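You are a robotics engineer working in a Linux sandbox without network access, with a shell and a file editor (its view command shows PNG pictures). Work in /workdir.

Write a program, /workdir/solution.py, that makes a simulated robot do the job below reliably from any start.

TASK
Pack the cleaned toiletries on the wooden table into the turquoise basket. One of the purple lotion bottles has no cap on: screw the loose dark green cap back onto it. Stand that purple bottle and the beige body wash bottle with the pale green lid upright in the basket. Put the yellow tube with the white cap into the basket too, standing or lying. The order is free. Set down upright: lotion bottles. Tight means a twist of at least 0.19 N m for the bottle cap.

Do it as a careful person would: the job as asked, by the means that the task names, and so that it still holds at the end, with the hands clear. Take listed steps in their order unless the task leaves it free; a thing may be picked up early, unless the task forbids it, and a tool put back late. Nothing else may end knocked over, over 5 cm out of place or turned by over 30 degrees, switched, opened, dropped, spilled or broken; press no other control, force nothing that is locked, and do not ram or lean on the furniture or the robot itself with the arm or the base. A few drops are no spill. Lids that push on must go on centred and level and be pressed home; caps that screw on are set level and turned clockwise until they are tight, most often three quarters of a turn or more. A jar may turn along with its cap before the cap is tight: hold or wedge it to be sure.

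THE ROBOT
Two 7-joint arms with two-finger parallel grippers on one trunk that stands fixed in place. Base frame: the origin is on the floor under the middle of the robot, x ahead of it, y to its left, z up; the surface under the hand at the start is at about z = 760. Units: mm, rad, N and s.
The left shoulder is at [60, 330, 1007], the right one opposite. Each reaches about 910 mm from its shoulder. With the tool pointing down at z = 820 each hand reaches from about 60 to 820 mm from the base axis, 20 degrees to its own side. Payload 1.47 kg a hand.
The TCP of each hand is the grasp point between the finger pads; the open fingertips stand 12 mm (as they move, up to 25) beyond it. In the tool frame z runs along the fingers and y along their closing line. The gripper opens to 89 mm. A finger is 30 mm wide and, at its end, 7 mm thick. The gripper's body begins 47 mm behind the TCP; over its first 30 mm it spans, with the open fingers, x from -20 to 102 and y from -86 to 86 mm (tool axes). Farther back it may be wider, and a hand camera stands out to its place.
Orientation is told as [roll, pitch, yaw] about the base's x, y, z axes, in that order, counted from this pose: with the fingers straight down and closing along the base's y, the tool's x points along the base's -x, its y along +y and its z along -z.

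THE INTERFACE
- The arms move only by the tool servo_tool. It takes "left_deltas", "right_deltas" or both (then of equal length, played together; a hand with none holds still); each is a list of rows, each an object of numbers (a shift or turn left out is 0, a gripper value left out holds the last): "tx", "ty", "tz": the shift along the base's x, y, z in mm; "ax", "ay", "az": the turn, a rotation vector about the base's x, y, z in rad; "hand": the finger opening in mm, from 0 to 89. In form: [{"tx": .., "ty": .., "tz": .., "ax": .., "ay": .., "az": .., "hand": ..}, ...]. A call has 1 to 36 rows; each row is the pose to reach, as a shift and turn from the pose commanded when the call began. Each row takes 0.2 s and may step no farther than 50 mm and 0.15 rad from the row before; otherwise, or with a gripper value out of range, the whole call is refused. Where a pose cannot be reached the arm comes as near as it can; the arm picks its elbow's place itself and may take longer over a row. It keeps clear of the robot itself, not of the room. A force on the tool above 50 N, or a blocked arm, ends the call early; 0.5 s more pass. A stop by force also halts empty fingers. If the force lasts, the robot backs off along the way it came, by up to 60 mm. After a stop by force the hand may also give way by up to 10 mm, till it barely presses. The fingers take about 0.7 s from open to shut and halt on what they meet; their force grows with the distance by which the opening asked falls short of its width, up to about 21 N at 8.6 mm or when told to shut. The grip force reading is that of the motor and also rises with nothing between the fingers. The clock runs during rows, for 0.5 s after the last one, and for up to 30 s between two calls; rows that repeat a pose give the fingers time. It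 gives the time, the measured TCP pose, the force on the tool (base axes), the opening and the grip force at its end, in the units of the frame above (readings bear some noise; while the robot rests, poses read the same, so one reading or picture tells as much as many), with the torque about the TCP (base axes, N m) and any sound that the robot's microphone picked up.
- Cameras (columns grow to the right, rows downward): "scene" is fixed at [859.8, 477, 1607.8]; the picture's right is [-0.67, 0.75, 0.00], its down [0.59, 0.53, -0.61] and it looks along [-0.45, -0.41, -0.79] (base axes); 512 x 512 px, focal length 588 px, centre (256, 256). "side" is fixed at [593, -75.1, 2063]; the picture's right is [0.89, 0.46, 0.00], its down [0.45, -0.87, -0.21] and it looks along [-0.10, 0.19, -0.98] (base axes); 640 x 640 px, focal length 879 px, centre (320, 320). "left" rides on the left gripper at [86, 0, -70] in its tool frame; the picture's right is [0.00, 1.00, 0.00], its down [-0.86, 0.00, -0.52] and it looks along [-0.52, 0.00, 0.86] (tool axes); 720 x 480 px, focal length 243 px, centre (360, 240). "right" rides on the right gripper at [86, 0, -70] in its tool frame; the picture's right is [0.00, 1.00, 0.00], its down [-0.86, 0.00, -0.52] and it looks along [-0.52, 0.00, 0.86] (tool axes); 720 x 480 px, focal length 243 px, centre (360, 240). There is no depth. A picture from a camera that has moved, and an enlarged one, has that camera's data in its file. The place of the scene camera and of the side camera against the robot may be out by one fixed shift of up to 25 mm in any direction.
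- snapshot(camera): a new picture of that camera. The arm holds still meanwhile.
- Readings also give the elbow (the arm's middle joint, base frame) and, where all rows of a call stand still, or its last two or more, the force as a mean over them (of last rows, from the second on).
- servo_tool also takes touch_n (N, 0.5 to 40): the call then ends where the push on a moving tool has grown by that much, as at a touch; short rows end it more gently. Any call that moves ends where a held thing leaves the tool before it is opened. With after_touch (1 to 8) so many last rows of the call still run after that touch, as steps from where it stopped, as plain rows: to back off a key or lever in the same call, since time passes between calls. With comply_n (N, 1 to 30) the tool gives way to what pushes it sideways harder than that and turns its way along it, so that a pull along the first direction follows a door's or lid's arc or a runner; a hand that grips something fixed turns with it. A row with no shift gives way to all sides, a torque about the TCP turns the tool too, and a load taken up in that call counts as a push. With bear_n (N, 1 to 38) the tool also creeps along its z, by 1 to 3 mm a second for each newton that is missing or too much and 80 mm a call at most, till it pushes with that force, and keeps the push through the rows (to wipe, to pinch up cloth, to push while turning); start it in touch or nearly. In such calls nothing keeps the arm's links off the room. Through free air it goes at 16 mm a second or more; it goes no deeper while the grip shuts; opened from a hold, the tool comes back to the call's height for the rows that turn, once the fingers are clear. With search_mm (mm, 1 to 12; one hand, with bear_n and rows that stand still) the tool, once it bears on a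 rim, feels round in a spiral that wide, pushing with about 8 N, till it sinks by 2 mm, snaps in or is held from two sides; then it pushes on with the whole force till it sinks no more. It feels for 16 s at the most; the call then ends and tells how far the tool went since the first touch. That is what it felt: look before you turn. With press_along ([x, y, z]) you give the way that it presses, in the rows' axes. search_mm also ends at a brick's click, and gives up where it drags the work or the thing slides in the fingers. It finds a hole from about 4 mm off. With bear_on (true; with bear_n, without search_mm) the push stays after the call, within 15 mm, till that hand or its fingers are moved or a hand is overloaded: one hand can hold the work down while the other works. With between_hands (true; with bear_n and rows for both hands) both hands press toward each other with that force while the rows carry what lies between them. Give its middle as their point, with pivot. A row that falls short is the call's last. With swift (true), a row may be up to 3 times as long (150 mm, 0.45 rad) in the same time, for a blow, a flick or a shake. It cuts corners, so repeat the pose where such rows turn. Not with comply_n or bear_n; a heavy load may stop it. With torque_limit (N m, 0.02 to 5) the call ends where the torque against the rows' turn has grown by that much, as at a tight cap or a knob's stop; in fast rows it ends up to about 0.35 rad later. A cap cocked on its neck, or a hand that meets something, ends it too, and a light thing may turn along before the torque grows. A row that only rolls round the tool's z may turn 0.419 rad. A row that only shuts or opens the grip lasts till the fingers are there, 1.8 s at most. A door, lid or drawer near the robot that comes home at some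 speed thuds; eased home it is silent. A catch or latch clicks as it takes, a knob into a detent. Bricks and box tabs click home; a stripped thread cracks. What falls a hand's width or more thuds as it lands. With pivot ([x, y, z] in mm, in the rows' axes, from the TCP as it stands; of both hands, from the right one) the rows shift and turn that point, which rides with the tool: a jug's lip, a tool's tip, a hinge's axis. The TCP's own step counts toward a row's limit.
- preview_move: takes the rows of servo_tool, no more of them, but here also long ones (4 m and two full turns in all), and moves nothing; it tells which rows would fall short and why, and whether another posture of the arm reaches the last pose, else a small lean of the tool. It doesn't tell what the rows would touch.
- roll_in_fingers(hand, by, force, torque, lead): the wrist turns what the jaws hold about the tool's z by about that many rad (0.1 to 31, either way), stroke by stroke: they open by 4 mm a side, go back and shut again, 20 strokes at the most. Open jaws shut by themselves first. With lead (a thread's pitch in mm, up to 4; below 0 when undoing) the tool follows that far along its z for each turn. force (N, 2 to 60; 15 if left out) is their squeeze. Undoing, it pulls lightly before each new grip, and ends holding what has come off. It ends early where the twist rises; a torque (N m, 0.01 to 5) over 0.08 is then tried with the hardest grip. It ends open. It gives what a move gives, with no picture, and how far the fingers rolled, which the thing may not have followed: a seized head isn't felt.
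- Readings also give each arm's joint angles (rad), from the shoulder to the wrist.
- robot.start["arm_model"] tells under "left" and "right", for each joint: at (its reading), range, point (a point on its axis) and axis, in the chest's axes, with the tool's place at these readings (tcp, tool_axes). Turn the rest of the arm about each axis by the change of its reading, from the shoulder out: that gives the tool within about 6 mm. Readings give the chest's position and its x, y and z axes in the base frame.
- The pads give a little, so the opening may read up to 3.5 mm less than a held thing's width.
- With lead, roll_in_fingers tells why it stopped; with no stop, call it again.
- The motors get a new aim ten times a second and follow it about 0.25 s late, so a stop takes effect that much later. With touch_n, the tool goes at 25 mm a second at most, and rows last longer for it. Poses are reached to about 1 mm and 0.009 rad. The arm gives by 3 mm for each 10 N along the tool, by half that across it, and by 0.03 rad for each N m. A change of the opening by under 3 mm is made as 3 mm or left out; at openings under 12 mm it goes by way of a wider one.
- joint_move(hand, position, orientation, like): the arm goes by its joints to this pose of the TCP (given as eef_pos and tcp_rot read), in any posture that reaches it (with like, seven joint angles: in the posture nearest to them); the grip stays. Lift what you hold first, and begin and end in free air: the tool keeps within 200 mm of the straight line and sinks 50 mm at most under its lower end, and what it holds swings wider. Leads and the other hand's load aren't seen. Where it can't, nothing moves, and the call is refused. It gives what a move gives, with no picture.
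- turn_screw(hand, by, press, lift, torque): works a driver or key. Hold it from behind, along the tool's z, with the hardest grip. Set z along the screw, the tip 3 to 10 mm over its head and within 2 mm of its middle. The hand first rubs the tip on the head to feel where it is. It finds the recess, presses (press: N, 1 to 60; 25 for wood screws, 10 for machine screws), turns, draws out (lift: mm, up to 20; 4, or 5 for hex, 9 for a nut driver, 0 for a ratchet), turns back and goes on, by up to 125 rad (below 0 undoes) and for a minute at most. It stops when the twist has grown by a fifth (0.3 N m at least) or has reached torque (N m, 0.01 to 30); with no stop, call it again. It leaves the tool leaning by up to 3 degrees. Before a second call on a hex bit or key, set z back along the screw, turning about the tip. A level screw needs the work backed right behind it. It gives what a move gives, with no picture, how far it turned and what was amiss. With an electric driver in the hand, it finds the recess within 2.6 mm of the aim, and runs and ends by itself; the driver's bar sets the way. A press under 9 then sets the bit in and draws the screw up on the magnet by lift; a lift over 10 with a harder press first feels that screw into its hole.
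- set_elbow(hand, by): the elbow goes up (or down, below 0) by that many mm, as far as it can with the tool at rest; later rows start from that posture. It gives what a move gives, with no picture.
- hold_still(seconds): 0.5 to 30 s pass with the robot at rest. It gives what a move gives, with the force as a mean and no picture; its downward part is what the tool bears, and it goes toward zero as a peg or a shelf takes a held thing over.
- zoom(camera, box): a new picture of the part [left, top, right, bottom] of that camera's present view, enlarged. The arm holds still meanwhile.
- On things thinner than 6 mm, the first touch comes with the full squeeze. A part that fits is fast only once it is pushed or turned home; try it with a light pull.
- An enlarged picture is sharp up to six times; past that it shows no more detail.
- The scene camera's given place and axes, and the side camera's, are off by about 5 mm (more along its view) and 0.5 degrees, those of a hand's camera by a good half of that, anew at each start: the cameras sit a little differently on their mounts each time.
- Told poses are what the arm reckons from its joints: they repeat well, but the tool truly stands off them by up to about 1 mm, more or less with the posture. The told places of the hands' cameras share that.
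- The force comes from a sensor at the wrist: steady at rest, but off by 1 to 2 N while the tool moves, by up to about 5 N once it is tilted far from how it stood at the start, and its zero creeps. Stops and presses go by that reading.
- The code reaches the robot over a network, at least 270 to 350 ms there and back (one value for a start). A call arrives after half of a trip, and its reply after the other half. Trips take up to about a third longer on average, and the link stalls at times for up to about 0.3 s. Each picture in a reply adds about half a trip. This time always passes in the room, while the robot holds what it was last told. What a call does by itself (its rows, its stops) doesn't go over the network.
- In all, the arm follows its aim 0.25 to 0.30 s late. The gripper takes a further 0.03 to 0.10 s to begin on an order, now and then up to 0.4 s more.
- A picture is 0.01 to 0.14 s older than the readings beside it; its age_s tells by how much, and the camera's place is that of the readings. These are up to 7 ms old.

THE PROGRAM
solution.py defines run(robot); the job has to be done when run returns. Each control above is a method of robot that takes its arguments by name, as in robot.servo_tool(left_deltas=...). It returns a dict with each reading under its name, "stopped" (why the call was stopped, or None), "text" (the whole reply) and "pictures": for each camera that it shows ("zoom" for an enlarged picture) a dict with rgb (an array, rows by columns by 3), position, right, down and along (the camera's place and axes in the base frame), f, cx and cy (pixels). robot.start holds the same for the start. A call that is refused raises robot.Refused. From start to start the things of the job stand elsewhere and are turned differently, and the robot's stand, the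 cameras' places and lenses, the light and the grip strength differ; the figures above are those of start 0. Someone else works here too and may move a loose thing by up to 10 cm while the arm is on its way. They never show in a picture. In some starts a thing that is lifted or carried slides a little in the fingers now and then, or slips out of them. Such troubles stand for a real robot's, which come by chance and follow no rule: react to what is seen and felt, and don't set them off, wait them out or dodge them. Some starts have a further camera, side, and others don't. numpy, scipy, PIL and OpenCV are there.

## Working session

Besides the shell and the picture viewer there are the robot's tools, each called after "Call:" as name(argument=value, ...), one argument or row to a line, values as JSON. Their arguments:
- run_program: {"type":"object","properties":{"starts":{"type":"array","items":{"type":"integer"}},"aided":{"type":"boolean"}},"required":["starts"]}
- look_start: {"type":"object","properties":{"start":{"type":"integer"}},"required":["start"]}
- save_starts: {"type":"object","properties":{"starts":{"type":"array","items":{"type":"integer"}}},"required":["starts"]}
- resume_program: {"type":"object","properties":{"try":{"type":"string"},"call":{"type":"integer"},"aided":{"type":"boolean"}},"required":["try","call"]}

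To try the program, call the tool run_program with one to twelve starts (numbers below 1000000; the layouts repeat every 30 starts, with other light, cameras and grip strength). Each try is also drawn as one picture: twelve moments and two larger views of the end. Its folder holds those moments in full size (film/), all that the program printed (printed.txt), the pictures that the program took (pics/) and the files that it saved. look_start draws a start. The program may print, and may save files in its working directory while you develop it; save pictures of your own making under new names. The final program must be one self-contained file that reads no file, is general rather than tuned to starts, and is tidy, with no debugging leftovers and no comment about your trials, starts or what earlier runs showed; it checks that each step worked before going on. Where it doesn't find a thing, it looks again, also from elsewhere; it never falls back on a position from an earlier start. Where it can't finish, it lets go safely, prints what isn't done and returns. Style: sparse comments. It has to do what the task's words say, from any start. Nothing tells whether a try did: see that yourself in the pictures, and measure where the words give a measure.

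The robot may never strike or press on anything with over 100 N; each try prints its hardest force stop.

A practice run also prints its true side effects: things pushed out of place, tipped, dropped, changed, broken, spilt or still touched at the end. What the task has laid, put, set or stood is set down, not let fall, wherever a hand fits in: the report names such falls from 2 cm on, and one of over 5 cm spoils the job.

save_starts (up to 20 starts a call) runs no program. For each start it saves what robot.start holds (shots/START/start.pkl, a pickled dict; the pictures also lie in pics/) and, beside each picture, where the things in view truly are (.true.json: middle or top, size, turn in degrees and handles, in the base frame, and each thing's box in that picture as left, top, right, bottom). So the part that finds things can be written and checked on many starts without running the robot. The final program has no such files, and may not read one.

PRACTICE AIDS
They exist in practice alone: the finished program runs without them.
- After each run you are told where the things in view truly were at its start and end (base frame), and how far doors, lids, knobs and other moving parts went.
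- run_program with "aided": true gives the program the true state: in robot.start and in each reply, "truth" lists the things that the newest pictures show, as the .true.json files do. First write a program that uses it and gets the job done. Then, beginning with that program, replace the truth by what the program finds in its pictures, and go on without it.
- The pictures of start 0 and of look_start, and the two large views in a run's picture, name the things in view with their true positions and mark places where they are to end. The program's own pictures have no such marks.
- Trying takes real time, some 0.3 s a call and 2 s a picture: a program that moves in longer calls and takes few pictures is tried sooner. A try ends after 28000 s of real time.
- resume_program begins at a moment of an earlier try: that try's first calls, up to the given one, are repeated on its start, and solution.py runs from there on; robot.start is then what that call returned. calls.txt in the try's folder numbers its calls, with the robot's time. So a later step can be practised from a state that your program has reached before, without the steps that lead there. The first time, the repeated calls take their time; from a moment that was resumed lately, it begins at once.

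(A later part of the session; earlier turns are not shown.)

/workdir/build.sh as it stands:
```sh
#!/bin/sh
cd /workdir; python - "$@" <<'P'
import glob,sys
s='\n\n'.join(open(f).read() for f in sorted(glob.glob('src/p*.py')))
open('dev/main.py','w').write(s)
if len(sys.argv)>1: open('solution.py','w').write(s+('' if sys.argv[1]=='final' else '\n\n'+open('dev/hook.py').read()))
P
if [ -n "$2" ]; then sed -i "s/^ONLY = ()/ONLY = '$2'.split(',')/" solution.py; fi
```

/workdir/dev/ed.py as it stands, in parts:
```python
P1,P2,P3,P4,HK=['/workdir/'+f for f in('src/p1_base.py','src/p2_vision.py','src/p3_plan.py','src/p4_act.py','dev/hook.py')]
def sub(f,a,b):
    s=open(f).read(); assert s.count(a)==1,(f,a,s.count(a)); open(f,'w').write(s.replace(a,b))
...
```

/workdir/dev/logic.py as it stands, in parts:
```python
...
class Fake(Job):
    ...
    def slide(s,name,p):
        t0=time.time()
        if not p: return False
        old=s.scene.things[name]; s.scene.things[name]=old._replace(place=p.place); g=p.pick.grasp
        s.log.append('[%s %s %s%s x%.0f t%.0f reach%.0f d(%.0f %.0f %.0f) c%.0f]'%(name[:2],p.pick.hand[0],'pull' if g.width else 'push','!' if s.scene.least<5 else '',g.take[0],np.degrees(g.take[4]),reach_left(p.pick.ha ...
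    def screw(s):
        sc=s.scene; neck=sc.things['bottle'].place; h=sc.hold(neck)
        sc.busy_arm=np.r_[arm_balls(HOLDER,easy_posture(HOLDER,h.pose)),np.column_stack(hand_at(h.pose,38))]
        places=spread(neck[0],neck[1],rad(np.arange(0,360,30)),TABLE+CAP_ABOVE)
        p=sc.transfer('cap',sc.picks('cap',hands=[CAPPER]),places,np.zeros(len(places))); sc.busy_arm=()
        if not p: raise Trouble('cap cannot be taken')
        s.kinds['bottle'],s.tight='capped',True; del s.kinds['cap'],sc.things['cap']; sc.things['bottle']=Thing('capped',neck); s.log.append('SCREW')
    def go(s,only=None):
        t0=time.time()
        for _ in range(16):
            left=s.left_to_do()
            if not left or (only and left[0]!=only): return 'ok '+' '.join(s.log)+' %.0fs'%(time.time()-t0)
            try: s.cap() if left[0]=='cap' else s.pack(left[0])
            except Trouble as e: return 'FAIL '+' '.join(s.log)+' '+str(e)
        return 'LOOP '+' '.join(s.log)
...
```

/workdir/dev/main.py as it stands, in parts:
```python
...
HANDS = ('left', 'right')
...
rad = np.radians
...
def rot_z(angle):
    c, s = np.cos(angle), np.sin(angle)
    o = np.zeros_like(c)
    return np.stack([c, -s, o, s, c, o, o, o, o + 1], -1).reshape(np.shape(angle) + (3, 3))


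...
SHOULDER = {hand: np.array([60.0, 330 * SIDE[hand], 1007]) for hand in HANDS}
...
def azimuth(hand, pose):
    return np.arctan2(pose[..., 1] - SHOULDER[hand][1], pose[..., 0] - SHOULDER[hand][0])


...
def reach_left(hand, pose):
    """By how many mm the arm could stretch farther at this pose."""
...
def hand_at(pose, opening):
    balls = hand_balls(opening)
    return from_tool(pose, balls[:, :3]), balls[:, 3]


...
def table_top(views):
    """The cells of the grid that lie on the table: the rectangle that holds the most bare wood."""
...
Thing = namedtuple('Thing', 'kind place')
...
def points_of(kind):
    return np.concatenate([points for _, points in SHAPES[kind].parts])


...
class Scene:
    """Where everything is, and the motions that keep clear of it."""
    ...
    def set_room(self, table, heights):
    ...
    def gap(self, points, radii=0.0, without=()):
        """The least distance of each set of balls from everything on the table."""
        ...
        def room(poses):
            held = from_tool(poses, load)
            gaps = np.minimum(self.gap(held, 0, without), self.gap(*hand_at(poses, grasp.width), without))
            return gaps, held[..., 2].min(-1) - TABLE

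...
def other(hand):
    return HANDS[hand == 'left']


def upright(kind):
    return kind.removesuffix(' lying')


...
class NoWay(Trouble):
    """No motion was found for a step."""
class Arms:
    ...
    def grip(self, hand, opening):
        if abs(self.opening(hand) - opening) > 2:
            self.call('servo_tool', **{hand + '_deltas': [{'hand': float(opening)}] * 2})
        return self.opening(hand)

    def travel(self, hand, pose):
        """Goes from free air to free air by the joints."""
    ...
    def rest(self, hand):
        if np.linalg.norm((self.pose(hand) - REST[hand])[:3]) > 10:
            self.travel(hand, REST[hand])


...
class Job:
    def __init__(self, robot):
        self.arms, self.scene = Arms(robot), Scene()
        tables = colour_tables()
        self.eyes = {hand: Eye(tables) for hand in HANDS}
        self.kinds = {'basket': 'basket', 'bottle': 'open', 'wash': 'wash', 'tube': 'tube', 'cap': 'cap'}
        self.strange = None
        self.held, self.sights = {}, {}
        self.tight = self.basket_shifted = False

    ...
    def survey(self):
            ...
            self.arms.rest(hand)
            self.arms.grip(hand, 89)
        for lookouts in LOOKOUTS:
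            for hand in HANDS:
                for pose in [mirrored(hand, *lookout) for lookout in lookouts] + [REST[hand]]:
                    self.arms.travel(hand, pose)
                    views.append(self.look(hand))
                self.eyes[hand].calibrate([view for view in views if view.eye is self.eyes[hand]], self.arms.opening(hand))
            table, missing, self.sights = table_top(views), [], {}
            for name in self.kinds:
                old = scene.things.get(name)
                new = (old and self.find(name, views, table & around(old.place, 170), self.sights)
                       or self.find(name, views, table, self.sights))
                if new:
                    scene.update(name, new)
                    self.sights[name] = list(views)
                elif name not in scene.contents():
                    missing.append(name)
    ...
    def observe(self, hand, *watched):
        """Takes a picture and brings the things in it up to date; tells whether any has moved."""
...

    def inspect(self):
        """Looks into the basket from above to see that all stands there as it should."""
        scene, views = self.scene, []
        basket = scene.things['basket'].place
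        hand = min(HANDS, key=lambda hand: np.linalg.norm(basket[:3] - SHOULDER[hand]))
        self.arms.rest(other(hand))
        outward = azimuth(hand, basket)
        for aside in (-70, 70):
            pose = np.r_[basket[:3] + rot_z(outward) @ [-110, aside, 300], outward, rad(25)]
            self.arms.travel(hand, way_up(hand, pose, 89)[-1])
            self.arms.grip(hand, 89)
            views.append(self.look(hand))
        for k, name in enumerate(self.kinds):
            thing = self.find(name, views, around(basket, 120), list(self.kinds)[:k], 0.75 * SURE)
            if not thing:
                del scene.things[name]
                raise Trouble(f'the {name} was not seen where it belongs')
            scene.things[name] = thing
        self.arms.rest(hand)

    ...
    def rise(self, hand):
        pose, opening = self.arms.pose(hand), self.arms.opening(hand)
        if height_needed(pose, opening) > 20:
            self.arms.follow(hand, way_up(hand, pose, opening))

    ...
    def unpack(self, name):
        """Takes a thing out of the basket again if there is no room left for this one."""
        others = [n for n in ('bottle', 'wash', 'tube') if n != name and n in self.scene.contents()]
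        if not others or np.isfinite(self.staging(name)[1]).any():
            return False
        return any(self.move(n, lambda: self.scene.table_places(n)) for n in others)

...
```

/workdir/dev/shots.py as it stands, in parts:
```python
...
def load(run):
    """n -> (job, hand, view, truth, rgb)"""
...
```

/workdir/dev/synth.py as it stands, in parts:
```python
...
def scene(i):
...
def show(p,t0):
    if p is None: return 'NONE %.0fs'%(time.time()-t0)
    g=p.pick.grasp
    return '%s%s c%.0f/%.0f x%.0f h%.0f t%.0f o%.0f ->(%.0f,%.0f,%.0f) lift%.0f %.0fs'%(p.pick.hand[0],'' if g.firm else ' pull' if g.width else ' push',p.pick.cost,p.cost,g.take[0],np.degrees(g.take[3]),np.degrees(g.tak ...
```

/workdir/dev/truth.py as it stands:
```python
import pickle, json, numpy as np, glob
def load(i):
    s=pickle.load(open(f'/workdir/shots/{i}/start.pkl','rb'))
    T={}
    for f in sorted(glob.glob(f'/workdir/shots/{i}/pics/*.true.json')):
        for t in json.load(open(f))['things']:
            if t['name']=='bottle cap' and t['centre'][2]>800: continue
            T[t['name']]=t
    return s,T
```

```bash
cd /workdir && sed -n 330,640p src/p4_act.py; cat dev/hook.py; cat dev/sum.sh
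```

```text
            raise Trouble('things keep moving')
        self.set_down(hand, plan.place)
        self.arms.follow(hand, plan.retreat[plan.retreat[:, 2] > self.arms.pose(hand)[2] + 3], 12)
        self.observe(hand, name)

    def move(self, name, places):
        """Takes a thing to the best of the places that places() gives; False if there is no way."""
        def planner():
            picks = self.scene.picks(name)
            return self.scene.transfer(name, picks, *places()) if picks else None

        plan = planner()
        if not plan:
            return False
        plan = self.take(name, planner, plan)
        if plan:
            self.deliver(name, plan, places)
        return True

    def slide(self, name, plan):
        """Pulls or pushes a thing over the table; False if there is no plan for it."""
        if not plan:
            return False
        arms, (hand, grasp) = self.arms, plan.pick[:2]
        arms.rest(other(hand))
        if self.approach(name, plan.pick):
            self.shut_on(name, hand, grasp)
            start, shift = arms.pose(hand), plan.path[-1] - plan.pick.pose
            arms.follow(hand, raised(start + shift, 1.5 if grasp.width else 0), 5, touch_n=6)
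            if grasp.width:
                arms.grip(hand, grasp.opening)
            else:
                arms.follow(hand, arms.pose(hand) - 6 * shift / np.linalg.norm(shift))
            self.scene.update(name, self.scene.things[name]._replace(place=plan.place))
            self.sights[name] = []
            self.rise(hand)
            self.observe(hand, name)
        return True

    def put_away(self, hand):
        """Sets the load down right where it is, or else on the nearest open spot."""
        (name, grasp), scene = self.held[hand], self.scene
        kind, place = self.kinds[name], place_under(self.arms.pose(hand), grasp.hold)
        scene.things[name] = Thing(kind, place)
        below = scene.standing(name, place)
        level = abs(self.arms.pose(hand)[4] - grasp.hold[4]) < 0.05
        if level and scene.is_free(name, below) and np.isfinite(scene.put_cost(name, hand, grasp, below[None])[0]):
            return self.set_down(hand, below)
        for scene.least in (6.0, 2.5):
            plan = scene.transfer(name, [self.holding(hand)], *scene.table_places(name))
            if plan:
                return self.deliver(name, plan, lambda: scene.table_places(name))
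        self.carry(hand, raised(self.arms.pose(hand), -300), 5, touch_n=3)
        del self.held[hand]

    def let_go(self):
        """Sets down what is still held and takes the hands up."""
        for hand in (CAPPER, HOLDER):
            if hand in self.held:
                self.put_away(hand)
            if self.arms.reading[hand + '_grasp_force'] > 5:
                self.arms.grip(hand, min(self.arms.opening(hand) + 24, 89))
            self.rise(hand)
            if len(self.scene.busy_arm):
                self.arms.rest(hand)
        self.scene.busy_arm = ()

    # ------------------------------------------------------------ packing

    def packed(self, name):
        thing = self.scene.things.get(name)
        return bool(thing) and thing.kind == self.kinds[name] and self.scene.over_basket(thing.place)

    def clear_way(self, name, planner):
        """Moves aside a thing of the job that blocks what planner(without) would do."""
        scene = self.scene
        loose = [n for n in scene.things if n not in (name, 'basket') and not self.packed(n)]
        for without in [(n,) for n in loose] + [tuple(loose)] * (len(loose) > 1):
            plan = planner(without)
            if not plan:
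                continue
            centres, radii = swept(plan, self.kinds[name])
            for blocker in without:
                kind, place = scene.things[blocker]

                def aside():
                    places, costs = scene.table_places(blocker)
                    gaps = (thing_gap(upright(kind), places, centres) - radii).min(-1)
                    return places, costs + penalty(gaps, 20, 50) + np.minimum(self.onward_cost(blocker, places), 30) / 2

                if (thing_gap(kind, place, centres) - radii).min() < 20 and self.move(blocker, aside):
                    return True
        return False

    def still_to_pack(self, name):
        return sum(n != name and not self.packed(n) for n in ('wash', 'bottle'))

    def onward_cost(self, name, places, without=()):
        """How hard the thing's next step would be from these places."""
        if name == 'cap':
            above = pose_at(places, np.array([0, 0, 250, 0, 0]))
            return penalty(reach_left(CAPPER, above), 20, 90) + penalty(-places[:, 1], 30, 200)
        if name == 'bottle' and not self.tight:
            return self.scene.capping_cost(places, without)
        return self.scene.packing_cost(name, places, self.still_to_pack(name), without)

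    def staging(self, name, without=()):
        places, costs = self.scene.table_places(name, without)
        here = self.scene.things[name]
        same = (np.hypot(*(places - here.place)[:, :2].T) < 35) & (abs(wrap(places[:, 3] - here.place[3])) < 0.3)
        return places, costs + self.onward_cost(name, places, without) + np.where(same & (here.kind == self.kinds[name]), np.inf, 0)

    def shift_basket(self, name):
        """Draws the basket aside, once and only a little, where that frees the thing."""
        scene = self.scene
        if self.basket_shifted or 'basket' not in scene.things or scene.picks(name):
            return False
        for plan in scene.basket_shifts(name):
            trial = scene.changed('basket', plan.place)
            if trial.picks(name) or trial.slide(name):
                self.basket_shifted = True
                return self.slide('basket', plan)
        return False

    def restage(self, name):
        """Moves the thing to where its next step is easier, or moves aside what keeps it from that."""
        scene = self.scene

        def unblocked(without):
            picks = scene.picks(name, without)
            return picks and scene.transfer(name, picks, *self.staging(name, without), without)

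        return (self.move(name, lambda: self.staging(name)) or self.clear_way(name, unblocked)
                or self.slide(name, scene.slide(name)) or self.clear_way(name, lambda without: scene.slide(name, without))
                or self.shift_basket(name))

    def pack(self, name):
        """One step toward having the thing in the basket: straight in, or by way of the table."""
        scene = self.scene
        for scene.least in (6.0, 2.5):
            if self.move(name, lambda: scene.basket_places(name, self.still_to_pack(name))) or self.restage(name):
                return
        if not self.unpack(name):
            raise NoWay(f'found no way to pack the {name}')

    def unpack(self, name):
        """Takes a thing out of the basket again if there is no room left for this one."""
        others = [n for n in ('bottle', 'wash', 'tube') if n != name and n in self.scene.contents()]
        if not others or np.isfinite(self.staging(name)[1]).any():
            return False
        return any(self.move(n, lambda: self.scene.table_places(n)) for n in others)

    # ------------------------------------------------------------ capping

    def cap(self):
        """One step toward a tight cap: making room for both hands, or screwing it on."""
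        scene = self.scene
        bottle = scene.things['bottle']
        for scene.least in (6.0, 2.5):
            if not scene.picks('cap', hands=[CAPPER]):
                if self.restage('cap'):
                    return
                continue
            here = scene.capping_cost(bottle.place[None])[0] if bottle.kind == 'open' and scene.hold(bottle.place) else np.inf
            best = scene.stations()[1].min(initial=np.inf) / 2
            if here > best + 3 and self.move('bottle', scene.stations):
                return
            if np.isfinite(here):
                return self.screw()
            if self.restage('bottle' if np.isfinite(best) else 'cap'):
                return
        raise NoWay('found no way to cap the bottle')

    def steady_bottle(self):
        """Takes hold of the bottle from the side; False if something has moved meanwhile."""
        arms, scene = self.arms, self.scene
        pick = scene.hold(scene.things['bottle'].place)
        arms.rest(CAPPER)
        if not self.approach('bottle', pick, watcher=CAPPER):
            return False
        self.shut_on('bottle', HOLDER, pick.grasp)
        scene.busy_arm = arms.balls(HOLDER)
        pose, place = arms.pose(HOLDER), scene.things['bottle'].place
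        across = tool_axes(pose)[:, 1]
        scene.things['bottle'] = Thing('open', place + np.r_[across * ((pose[:3] - place[:3]) @ across), 0])
        return True

    def screw(self):
        arms, scene = self.arms, self.scene
        if not self.steady_bottle():
            return
        neck = scene.things['bottle'].place

        def planner():
            places = spread(neck[0], neck[1], rad(np.arange(0, 360, 30)), TABLE + CAP_ABOVE)
            return scene.transfer('cap', scene.picks('cap', hands=[CAPPER]), places, np.zeros(len(places)))

        plan = planner()
        plan = plan and self.take('cap', planner, plan)
        if not plan:
            raise Trouble('the cap cannot be taken while the bottle is held')
        seat = np.r_[neck[:2], arms.pose(CAPPER)[2] + CAP_SEATED, plan.path[-1, 3:]]
        self.carry_along(CAPPER, plan.path)
        self.seat_cap(seat)
        if arms.pose(CAPPER)[2] > seat[2] + 3:
            arms.grip(CAPPER, 46)
            arms.follow(CAPPER, np.r_[arms.pose(CAPPER)[:2], seat[2:]], 3, touch_n=4)
        self.tighten()
        self.kinds['bottle'], self.tight = 'capped', True
        del self.kinds['cap'], scene.things['cap']
        scene.things['bottle'] = Thing('capped', np.r_[arms.pose(CAPPER)[:2], neck[2:]])
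        self.let_go()

    def seat_cap(self, seat):
        """Lowers the cap onto the neck, feeling round if it lands on the rim."""
        arms = self.arms
        along = np.r_[rot_z(arms.pose(HOLDER)[3])[:, 0], 0, 0]
        for aside in (0, 5, -5):
            self.carry(CAPPER, raised(seat + aside * along, 36), 10, touch_n=4)
            self.carry(CAPPER, raised(seat + aside * along, -5), 1.5, touch_n=2.5)
            touched = arms.pose(CAPPER)[2]
            if touched < seat[2] + 9:
                return
            arms.call('servo_tool', **{CAPPER + '_deltas': [{}] * 5}, bear_n=8, search_mm=5)
            if arms.pose(CAPPER)[2] < touched - 7:
                return
            self.carry(CAPPER, np.r_[arms.pose(CAPPER)[:2], seat[2] + 36, seat[3:]], 10)
        raise Trouble('the cap did not go onto the neck')

    def roll(self, by):
        """Turns the cap; gives how far the fingers rolled, and whether the twist asked for was reached."""
        reply = self.arms.call('roll_in_fingers', hand=CAPPER, by=by, force=20, torque=TWIST, lead=3 * np.sign(by))
        rolled = re.search(r'rolled: *-?([\d.]+)', reply['text'])
        return float(rolled.group(1)) if rolled else 0.0, 'torque' in (reply['stopped'] or '')

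    def tighten(self):
        """Screws the cap tight; one that jams early or never grips is taken off again."""
        rolled, firm = self.roll(14.0)
        if firm and rolled > 3.5:
            del self.held[CAPPER]
            return
        self.roll(-rolled - 4)
        self.arms.grip(CAPPER, 0)
        self.carry(CAPPER, raised(self.arms.pose(CAPPER), 30), 5, touch_n=8)
        raise Trouble('the cap did not screw on')

    # ------------------------------------------------------------ the whole

    def left_to_do(self):
        done = {'tube': self.packed('tube'), 'wash': self.packed('wash'), 'cap': self.tight, 'bottle': self.packed('bottle')}
        return [step for step in done if not done[step]]

    def next_step(self, tries):
        needs = {'cap': {'cap', 'bottle'}}
        steps = [step for step in self.left_to_do() if tries[step] < 14 and (step != 'bottle' or self.tight)
                 and needs.get(step, {step, 'basket'}) <= set(self.scene.things)]
        return steps[0] if steps else None

    def work(self):
        tries, lost = Counter(), True
        for _ in range(60):
            try:
                fresh = lost
                if lost:
                    self.let_go()
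                    self.survey()
                    lost = False
                step = self.next_step(tries)
                if step:
                    tries[step] += 1
                    self.cap() if step == 'cap' else self.pack(step)
                elif fresh:
                    return
                elif self.left_to_do():
                    lost = True
                else:
                    self.inspect()
                    if not self.left_to_do():
                        return
            except Trouble as trouble:
                print('Looking again:', trouble)
                if isinstance(trouble, NoWay):
                    tries[step] += 5
                lost = True
        with suppress(Trouble):
            self.let_go()


def run(robot):
    job = Job(robot)
    job.work()
    left = job.left_to_do()
    print('Not done: ' + ', '.join(left) if left else 'All is packed, and the cap is tight.')
# ---- development hook
import pickle as _pk, time as _tm, traceback as _tb
_run = run
ONLY = ()
def run(robot):
    log = open('log.txt', 'w'); shots = []; T = {}; inhand = {}; st = dict(t=0, n=0)
    SHORT = {'slim lotion bottle': 'bottle', 'body wash bottle': 'wash', 'sun lotion tube': 'tube', 'plastic basket': 'basket', 'bottle cap': 'cap'}
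    def say(*a): print(*a, file=log, flush=True)
    def note(r):
        for t in r.get('truth', []):
            n = SHORT.get(t['name'])
            if not n or 'centre' not in t: continue
            if n == 'cap' and t['centre'][2] > 880 and t['centre'][0] > T.get('farx', 9e9) - 30 : continue
            v = (*t['centre'], t['yaw'], t['tilt'])
            if n == 'cap' and 'cap' not in T and t['centre'][2] > 800: continue
            if n == 'cap' and 'cap' not in T: T['farx'] = t['centre'][0] + 440
            if n not in T or max(abs(a - b) for a, b in zip(v, T[n])) > 1.5: say('      T', n, *('%.0f' % x for x in v))
            T[n] = v
    note(robot.start)
    _call = Arms.call
    def call(self, control, **a):
        try: r = _call(self, control, **a)
        except Trouble as e: say('REFUSED', control, e); raise
        st['n'] += 1; st['t'] = r.get('time_s', st['t'])
        h = a.get('hand') or a.get('camera') or ('left' if 'left_deltas' in a else 'right')
        if control == 'snapshot':
            p = dict(r['pictures'][h]); p['rgb'] = cv2.imencode('.png', p['rgb'])[1]
            shots.append((st['n'], h, p, {k: v for k, v in self.reading.items() if k not in ('pictures', 'truth', 'arm_model', 'left', 'right', 'scene', 'side')}, dict(T), dict(job.scene.things), dict(job.held), {k: e.offset for k, e in job.eyes.items()}))
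        elif control == 'preview_move': say(st['n'], 'preview', r['text'][:200])
        else:
            p = self.pose(h); extra = [l for l in r['text'].split('\n') if not l.startswith(('left_', 'right_', 'chest', 'time_s', 'stopped')) and 'joints allow' not in l]
            say(st['n'], '%.0fs' % st['t'], control[:5], h[0], {k: v for k, v in a.items() if k in ('touch_n', 'bear_n', 'by')} or '', '(%.1f %.1f %.1f %.0f %.0f)' % (*p[:3], *np.degrees(p[3:])), 'o%.1f' % self.opening(h), 'F', r[h + '_ft_force'], 'M', r[h + '_wrist_torque'], ('TOUCH' if 'changed by as much' in (r['stopped'] or '') else (r['stopped'] or '')[:200]), extra or '')
        before = dict(T); note(r)
        held = dict(job.held) if job else {}
        for n in T:
            if n != 'farx' and n in before and n not in [x[0] for x in held.values()] and not (n == 'cap' and job.tight) and np.hypot(T[n][0] - before[n][0], T[n][1] - before[n][1]) > 12: say('   EVENT', n, 'moved by %.0f %.0f' % (T[n][0] - before[n][0], T[n][1] - before[n][1]))
        seen = {SHORT.get(t['name']) for t in r.get('truth', [])}
        for hh, (n, g) in held.items():
            if n not in T or n not in seen: continue
            loc = np.r_[(np.array(T[n][:3]) - self.pose(hh)[:3]) @ tool_axes(self.pose(hh)), T[n][4]]
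            ref = inhand.setdefault((hh, n, id(g.take)), [loc, loc])
            if abs(loc - ref[1])[:3].max() > 2.5 or abs(loc - ref[1])[3] > 3: say('   SLIDE', n, np.round(loc - ref[0], 1)); ref[1] = loc
        if not held: inhand.clear()
        if control == 'snapshot': shots[-1][4].update(T)
        return r
    Arms.call = call
    def wrap_(cls, name, show):
        f = getattr(cls, name)
        def g(self, *a, **k):
            t = _tm.process_time(); r = f(self, *a, **k); s = show(self, a, r)
            if s: say('  >', name, s, '[%.1fs]' % (_tm.process_time() - t))
            return r
        setattr(cls, name, g)
    def th(n, t):
        e = ''
        if n in T: e = ' e(%.1f %.1f %.0f)' % (t.place[0] - T[n][0], t.place[1] - T[n][1], np.degrees(wrap(t.place[3] - rad(T[n][3] - 90 * (n == 'tube')), np.pi)) * (n != 'cap'))
        return '%s(%.0f %.0f %.0f)%s' % (t.kind, *t.place[:2], np.degrees(wrap(t.place[3])), e)
    def pl(s, a, p):
        if p is None: return a[0] + ' none (%d picks %d places)' % (len(a[1]), len(a[2]))
        g = p.pick.grasp
        return '%s %s%s c%.0f/%.0f x%.0f z%.0f h%.0f t%.0f o%.0f ->(%.0f,%.0f,%.0f) lift%.0f' % (a[0], p.pick.hand[0], '' if g.firm else ' pull' if g.width else ' push', p.pick.cost, p.cost, g.take[0], g.take[2], np.degrees(g.take[3]), np.degrees(g.take[4]), g.opening, *p.place[:2], np.degrees(wrap(p.place[3])), p.path[:, 2].max() - p.pick.pose[2])
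    wrap_(Job, 'survey', lambda s, a, r: ' '.join(th(n, t) for n, t in s.scene.things.items()) + ' off %s' % [np.round(e.offset, 1).tolist() for e in s.eyes.values()])
    wrap_(Job, 'observe', lambda s, a, r: '#%d %s ' % (st['n'], 'MOVED' if r else '') + ' '.join(th(n, t) for n, t in s.scene.things.items() if n in a or r))
    wrap_(Job, 'inspect', lambda s, a, r: ' '.join(th(n, t) for n, t in s.scene.things.items()))
    wrap_(Scene, 'transfer', pl)
    wrap_(Job, 'slide', lambda s, a, r: a[1] and 'done ' + pl(s, (a[0], [], []), a[1]))
    if ONLY:
        _left = Job.left_to_do
        Job.left_to_do = lambda s: [n for n in _left(s) if n in ONLY]
        Job.inspect = lambda s: None
    _init = Job.__init__
    def init(self, r):
        nonlocal job; job = self; _init(self, r)
    job = None; Job.__init__ = init
    _ti = Trouble.__init__
    Trouble.__init__ = lambda s, m: (say('!!! TROUBLE', m), _ti(s, m))[1]
    try: _run(robot)
    except Exception:
        say(_tb.format_exc()); print('CRASH', _tb.format_exc()[-400:])
    say('END', st, 'cpu %.0f' % _tm.process_time())
    _pk.dump([(s[:5], {n: tuple(t) for n, t in s[5].items()}, {h: (n, tuple(g)) for h, (n, g) in s[6].items()}, s[7]) for s in shots], open('shots.pkl', 'wb'))
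    if job and job.scene.heights is not None: np.savez_compressed('room.npz', heights=job.scene.heights, table=job.scene.table)
#!/bin/sh
for d in runs/$1_start*; do echo "== $d $(grep END $d/log.txt) $(grep -o 'rolled: [0-9.]*' $d/log.txt | tr '\n' ' ')"; grep "EVENT\|SLIDE\|TROUBLE\|REFUSED\|heard\|Traceback" $d/log.txt | sed 's/.*\(heard.*\)/\1/' | cut -c1-110 | head -${2:-14} | tr -s ' ' | tr '\n' ';'; echo; done
```

```bash
cd /workdir/dev && cat logic.py synth.py ed.py; grep -n "survey\|TROUBLE" ../runs/015_start11/log.txt | cut -c1-300 | head -5
```

```text
from synth import *
class Fake(Job):
    def __init__(s,sc):
        s.scene=sc; s.kinds={'basket':'basket','bottle':'open','wash':'wash','tube':'tube','cap':'cap'}; s.held={}; s.tight=s.basket_shifted=False; s.log=[]
    def move(s,name,places):
        picks=s.scene.picks(name); p=s.scene.transfer(name,picks,*places()) if picks else None
        if not p: return False
        s.scene.things[name]=Thing(s.kinds[name],p.place); s.log.append('%s:%s%s%s(c%.0f)'%(name[0],p.pick.hand[0],'B' if s.scene.over_basket(p.place) else 'T','!' if s.scene.least<5 else '',p.cost)); return True
    def slide(s,name,p):
        t0=time.time()
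        if not p: return False
        old=s.scene.things[name]; s.scene.things[name]=old._replace(place=p.place); g=p.pick.grasp
        s.log.append('[%s %s %s%s x%.0f t%.0f reach%.0f d(%.0f %.0f %.0f) c%.0f]'%(name[:2],p.pick.hand[0],'pull' if g.width else 'push','!' if s.scene.least<5 else '',g.take[0],np.degrees(g.take[4]),reach_left(p.pick.hand,p.pick.pose),*(p.place-old.place)[:2],np.degrees((p.place-old.place)[3]),p.cost)); return True
    def screw(s):
        sc=s.scene; neck=sc.things['bottle'].place; h=sc.hold(neck)
        sc.busy_arm=np.r_[arm_balls(HOLDER,easy_posture(HOLDER,h.pose)),np.column_stack(hand_at(h.pose,38))]
        places=spread(neck[0],neck[1],rad(np.arange(0,360,30)),TABLE+CAP_ABOVE)
        p=sc.transfer('cap',sc.picks('cap',hands=[CAPPER]),places,np.zeros(len(places))); sc.busy_arm=()
        if not p: raise Trouble('cap cannot be taken')
        s.kinds['bottle'],s.tight='capped',True; del s.kinds['cap'],sc.things['cap']; sc.things['bottle']=Thing('capped',neck); s.log.append('SCREW')
    def go(s,only=None):
        t0=time.time()
        for _ in range(16):
            left=s.left_to_do()
            if not left or (only and left[0]!=only): return 'ok '+' '.join(s.log)+' %.0fs'%(time.time()-t0)
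            try: s.cap() if left[0]=='cap' else s.pack(left[0])
            except Trouble as e: return 'FAIL '+' '.join(s.log)+' '+str(e)
        return 'LOOP '+' '.join(s.log)
if __name__=='__main__':
    for i in map(int,sys.argv[2:]): print(i,Fake(scene(i)).go(sys.argv[1] if sys.argv[1]!='all' else None),flush=True)
import sys,time; sys.path.insert(0,'/workdir/dev')
from main import *
import truth, data, lab
def scene(i):
    s,T=truth.load(i)
    if i in data.SURVEYS: T={**T,**data.survey(i)[1]}
    cap={9:(590,-150),21:(540,-100)}.get(i) or T['bottle cap']['centre'][:2]
    T['bottle cap']=dict(centre=[*cap,775],yaw=0); ox,oy=round(cap[0]-540,-1),round(cap[1]+100,-1)
    if i==14: ox,oy=-50,-50
    P=lab.places(T); sc=Scene()
    for n,k in(('basket','basket'),('bottle','open'),('wash','wash'),('tube','tube'),('cap','cap')): sc.things[n]=Thing(k,P[k])
    x,y=GRID[...,0]-ox,GRID[...,1]-oy; H=np.zeros(x.shape)
    for cx,cy,a,b,yaw,top in((990,-247,21,34,0,195),(1004,-66,21,37,0,195),(1001,38,21,36,0,195),(995,118,20,20,0,195 if i!=11 else 0),(577,-353,138,66,10,85),(700,570,50,40,0,50),(800,740,50,50,0,195),(1010,650,50,50,0,195)):
        l=(np.stack([x-cx,y-cy,x*0],-1))@rot_z(rad(yaw)); H[(abs(l[...,0])<a)&(abs(l[...,1])<b)]=top
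    sc.set_room((x>360)&(x<1110)&(y>-560)&(y<800),H); return sc
def show(p,t0):
    if p is None: return 'NONE %.0fs'%(time.time()-t0)
    g=p.pick.grasp
    return '%s%s c%.0f/%.0f x%.0f h%.0f t%.0f o%.0f ->(%.0f,%.0f,%.0f) lift%.0f %.0fs'%(p.pick.hand[0],'' if g.firm else ' pull' if g.width else ' push',p.pick.cost,p.cost,g.take[0],np.degrees(g.take[3]),np.degrees(g.take[4]),g.opening,*p.place[:2],np.degrees(p.place[3]),p.path[:,2].max()-p.pick.pose[2],time.time()-t0)
P1,P2,P3,P4,HK=['/workdir/'+f for f in('src/p1_base.py','src/p2_vision.py','src/p3_plan.py','src/p4_act.py','dev/hook.py')]
def sub(f,a,b):
    s=open(f).read(); assert s.count(a)==1,(f,a,s.count(a)); open(f,'w').write(s.replace(a,b))
def between(f,a,b,new):
    s=open(f).read(); i=s.index(a); j=s.index(b,i) if b else len(s); open(f,'w').write(s[:i]+new+s[j:])
14:  > survey basket(775 376 156) e(4.0 -1.0 -1) open(713 -53 -36) e(2.6 -0.2 -6) wash(464 21 110) e(2.4 0.2 -2) tube(969 151 7) e(2.4 -0.2 -1) cap(594 -100 0) e(3.5 -0.5 -0) off [[0.9, -0.2, 6.0], [0.4, -1.5, 1.5]] [6.7s]
15:!!! TROUBLE found no way to pack the tube
22:  > survey basket(774 375 -24) e(2.8 -2.2 -1) open(712 -53 -33) e(2.3 -0.2 -3) wash(464 19 109) e(2.4 -1.6 -3) tube(969 151 7) e(2.4 -0.2 -1) cap(593 -100 0) e(3.2 -0.2 -0) off [[1.1, 0.0, 6.2], [0.4, -1.2, 2.2]] [7.5s]
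23:!!! TROUBLE found no way to pack the tube
30:  > survey basket(773 376 156) e(2.5 -0.5 -1) open(712 -53 144) e(2.0 -0.2 -6) wash(464 20 107) e(2.4 -1.0 -5) tube(970 151 7) e(3.3 -0.2 -1) cap(593 -100 0) e(2.6 -0.3 -0) off [[1.2, -0.2, 5.6], [0.1, -1.2, 1.5]] [7.2s]
```

```bash
cd /workdir/dev && cat > t11.py <<'E'
from logic import *
import pickle
sh=pickle.load(open('../runs/015_start11/shots.pkl','rb')); room=np.load('../runs/015_start11/room.npz')
things=sh[-1][1]
for dx in (-3,-1,1,3):
  for least in (2.5,1.0):
    sc=Scene(); sc.things={n:Thing(*t) for n,t in things.items()}; sc.set_room(room['table'],room['heights'])
    t=sc.things['tube']; sc.things['tube']=t._replace(place=t.place+[dx,0,0,0]); sc.least=least
    t0=time.time(); p=sc.slide('tube'); print(np.round(sc.things['tube'].place,1),least,show(p,t0), None if p is None else round(float(reach_left(p.pick.hand,p.pick.pose)),1))
E
python t11.py
```

```text
[967.3 150.8 760.    6.4] 2.5 l pull c31/14 x-51 h0 t63 o58 ->(888,140,367) lift0 0s 1.9
[967.3 150.8 760.    6.4] 1.0 l pull c30/14 x-51 h0 t63 o58 ->(888,140,367) lift0 0s 1.9
[969.3 150.8 760.    6.4] 2.5 NONE 0s None
[969.3 150.8 760.    6.4] 1.0 NONE 0s None
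[971.3 150.8 760.    6.4] 2.5 NONE 0s None
[971.3 150.8 760.    6.4] 1.0 NONE 0s None
[973.3 150.8 760.    6.4] 2.5 NONE 0s None
[973.3 150.8 760.    6.4] 1.0 NONE 0s None
```

```bash
cd /workdir/dev && python - <<'E'
from ed import *
sub(P4,"""        self.held, self.sights = {}, {}
""","""        self.held, self.sights, self.peered = {}, {}, set()
""")
sub(P4,"""            table, missing, self.sights = table_top(views), [], {}
""","""            table, missing, self.sights, self.peered = table_top(views), [], {}, set()
""")
sub(P4,"""        hand = min(HANDS, key=lambda hand: np.linalg.norm(basket[:3] - SHOULDER[hand]))
        self.arms.rest(other(hand))
        outward""","""        hand = nearer(basket)
        self.arms.rest(other(hand))
        outward""")
sub(P4,"""    def inspect(self):""","""    def peer(self, name):
        \"\"\"Takes a close look at a thing, once after each survey; False if it takes none.\"\"\"
        arms, (kind, place) = self.arms, self.scene.things[name]
        hand, top = nearer(place), points_of(kind)[:, 2].max()
        outward = azimuth(hand, place)
        for back, above in product((70, 110), (60, 110, 170)):
            pose = np.r_[place[:3] + rot_z(outward) @ [-back, 0, top + above], outward, rad(55)]
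            column = self.scene.column(hand, pose, 89, ())
            if name not in self.peered and column is not None and self.scene.gap(*hand_at(pose, 89)) > 15:
                arms.rest(other(hand))
                arms.travel(hand, column[-1])
                arms.grip(hand, 89)
                arms.go(hand, column[::-1], touch_n=4)
                self.peered.add(name)
                self.sights[name] = []
                self.observe(hand, name)
                self.rise(hand)
                return True
        return False

    def inspect(self):""")
sub(P4,"""        if not self.unpack(name):
            raise""","""        if not self.peer(name) and not self.unpack(name):
            raise""")
sub(P4,"""        raise NoWay('found no way to cap the bottle')""","""        if not self.peer('cap') and not self.peer('bottle'):
            raise NoWay('found no way to cap the bottle')""")
sub(P3,"""def upright(kind):""","""def nearer(place):
    return min(HANDS, key=lambda hand: np.linalg.norm(place[:3] - SHOULDER[hand]))


def upright(kind):""")
sub('/workdir/dev/logic.py',"    def screw(s):","    def peer(s,name): return False\n    def screw(s):")
E
cd .. && ./build.sh dev && python -c "import solution" && echo ok
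```

```text
ok
```

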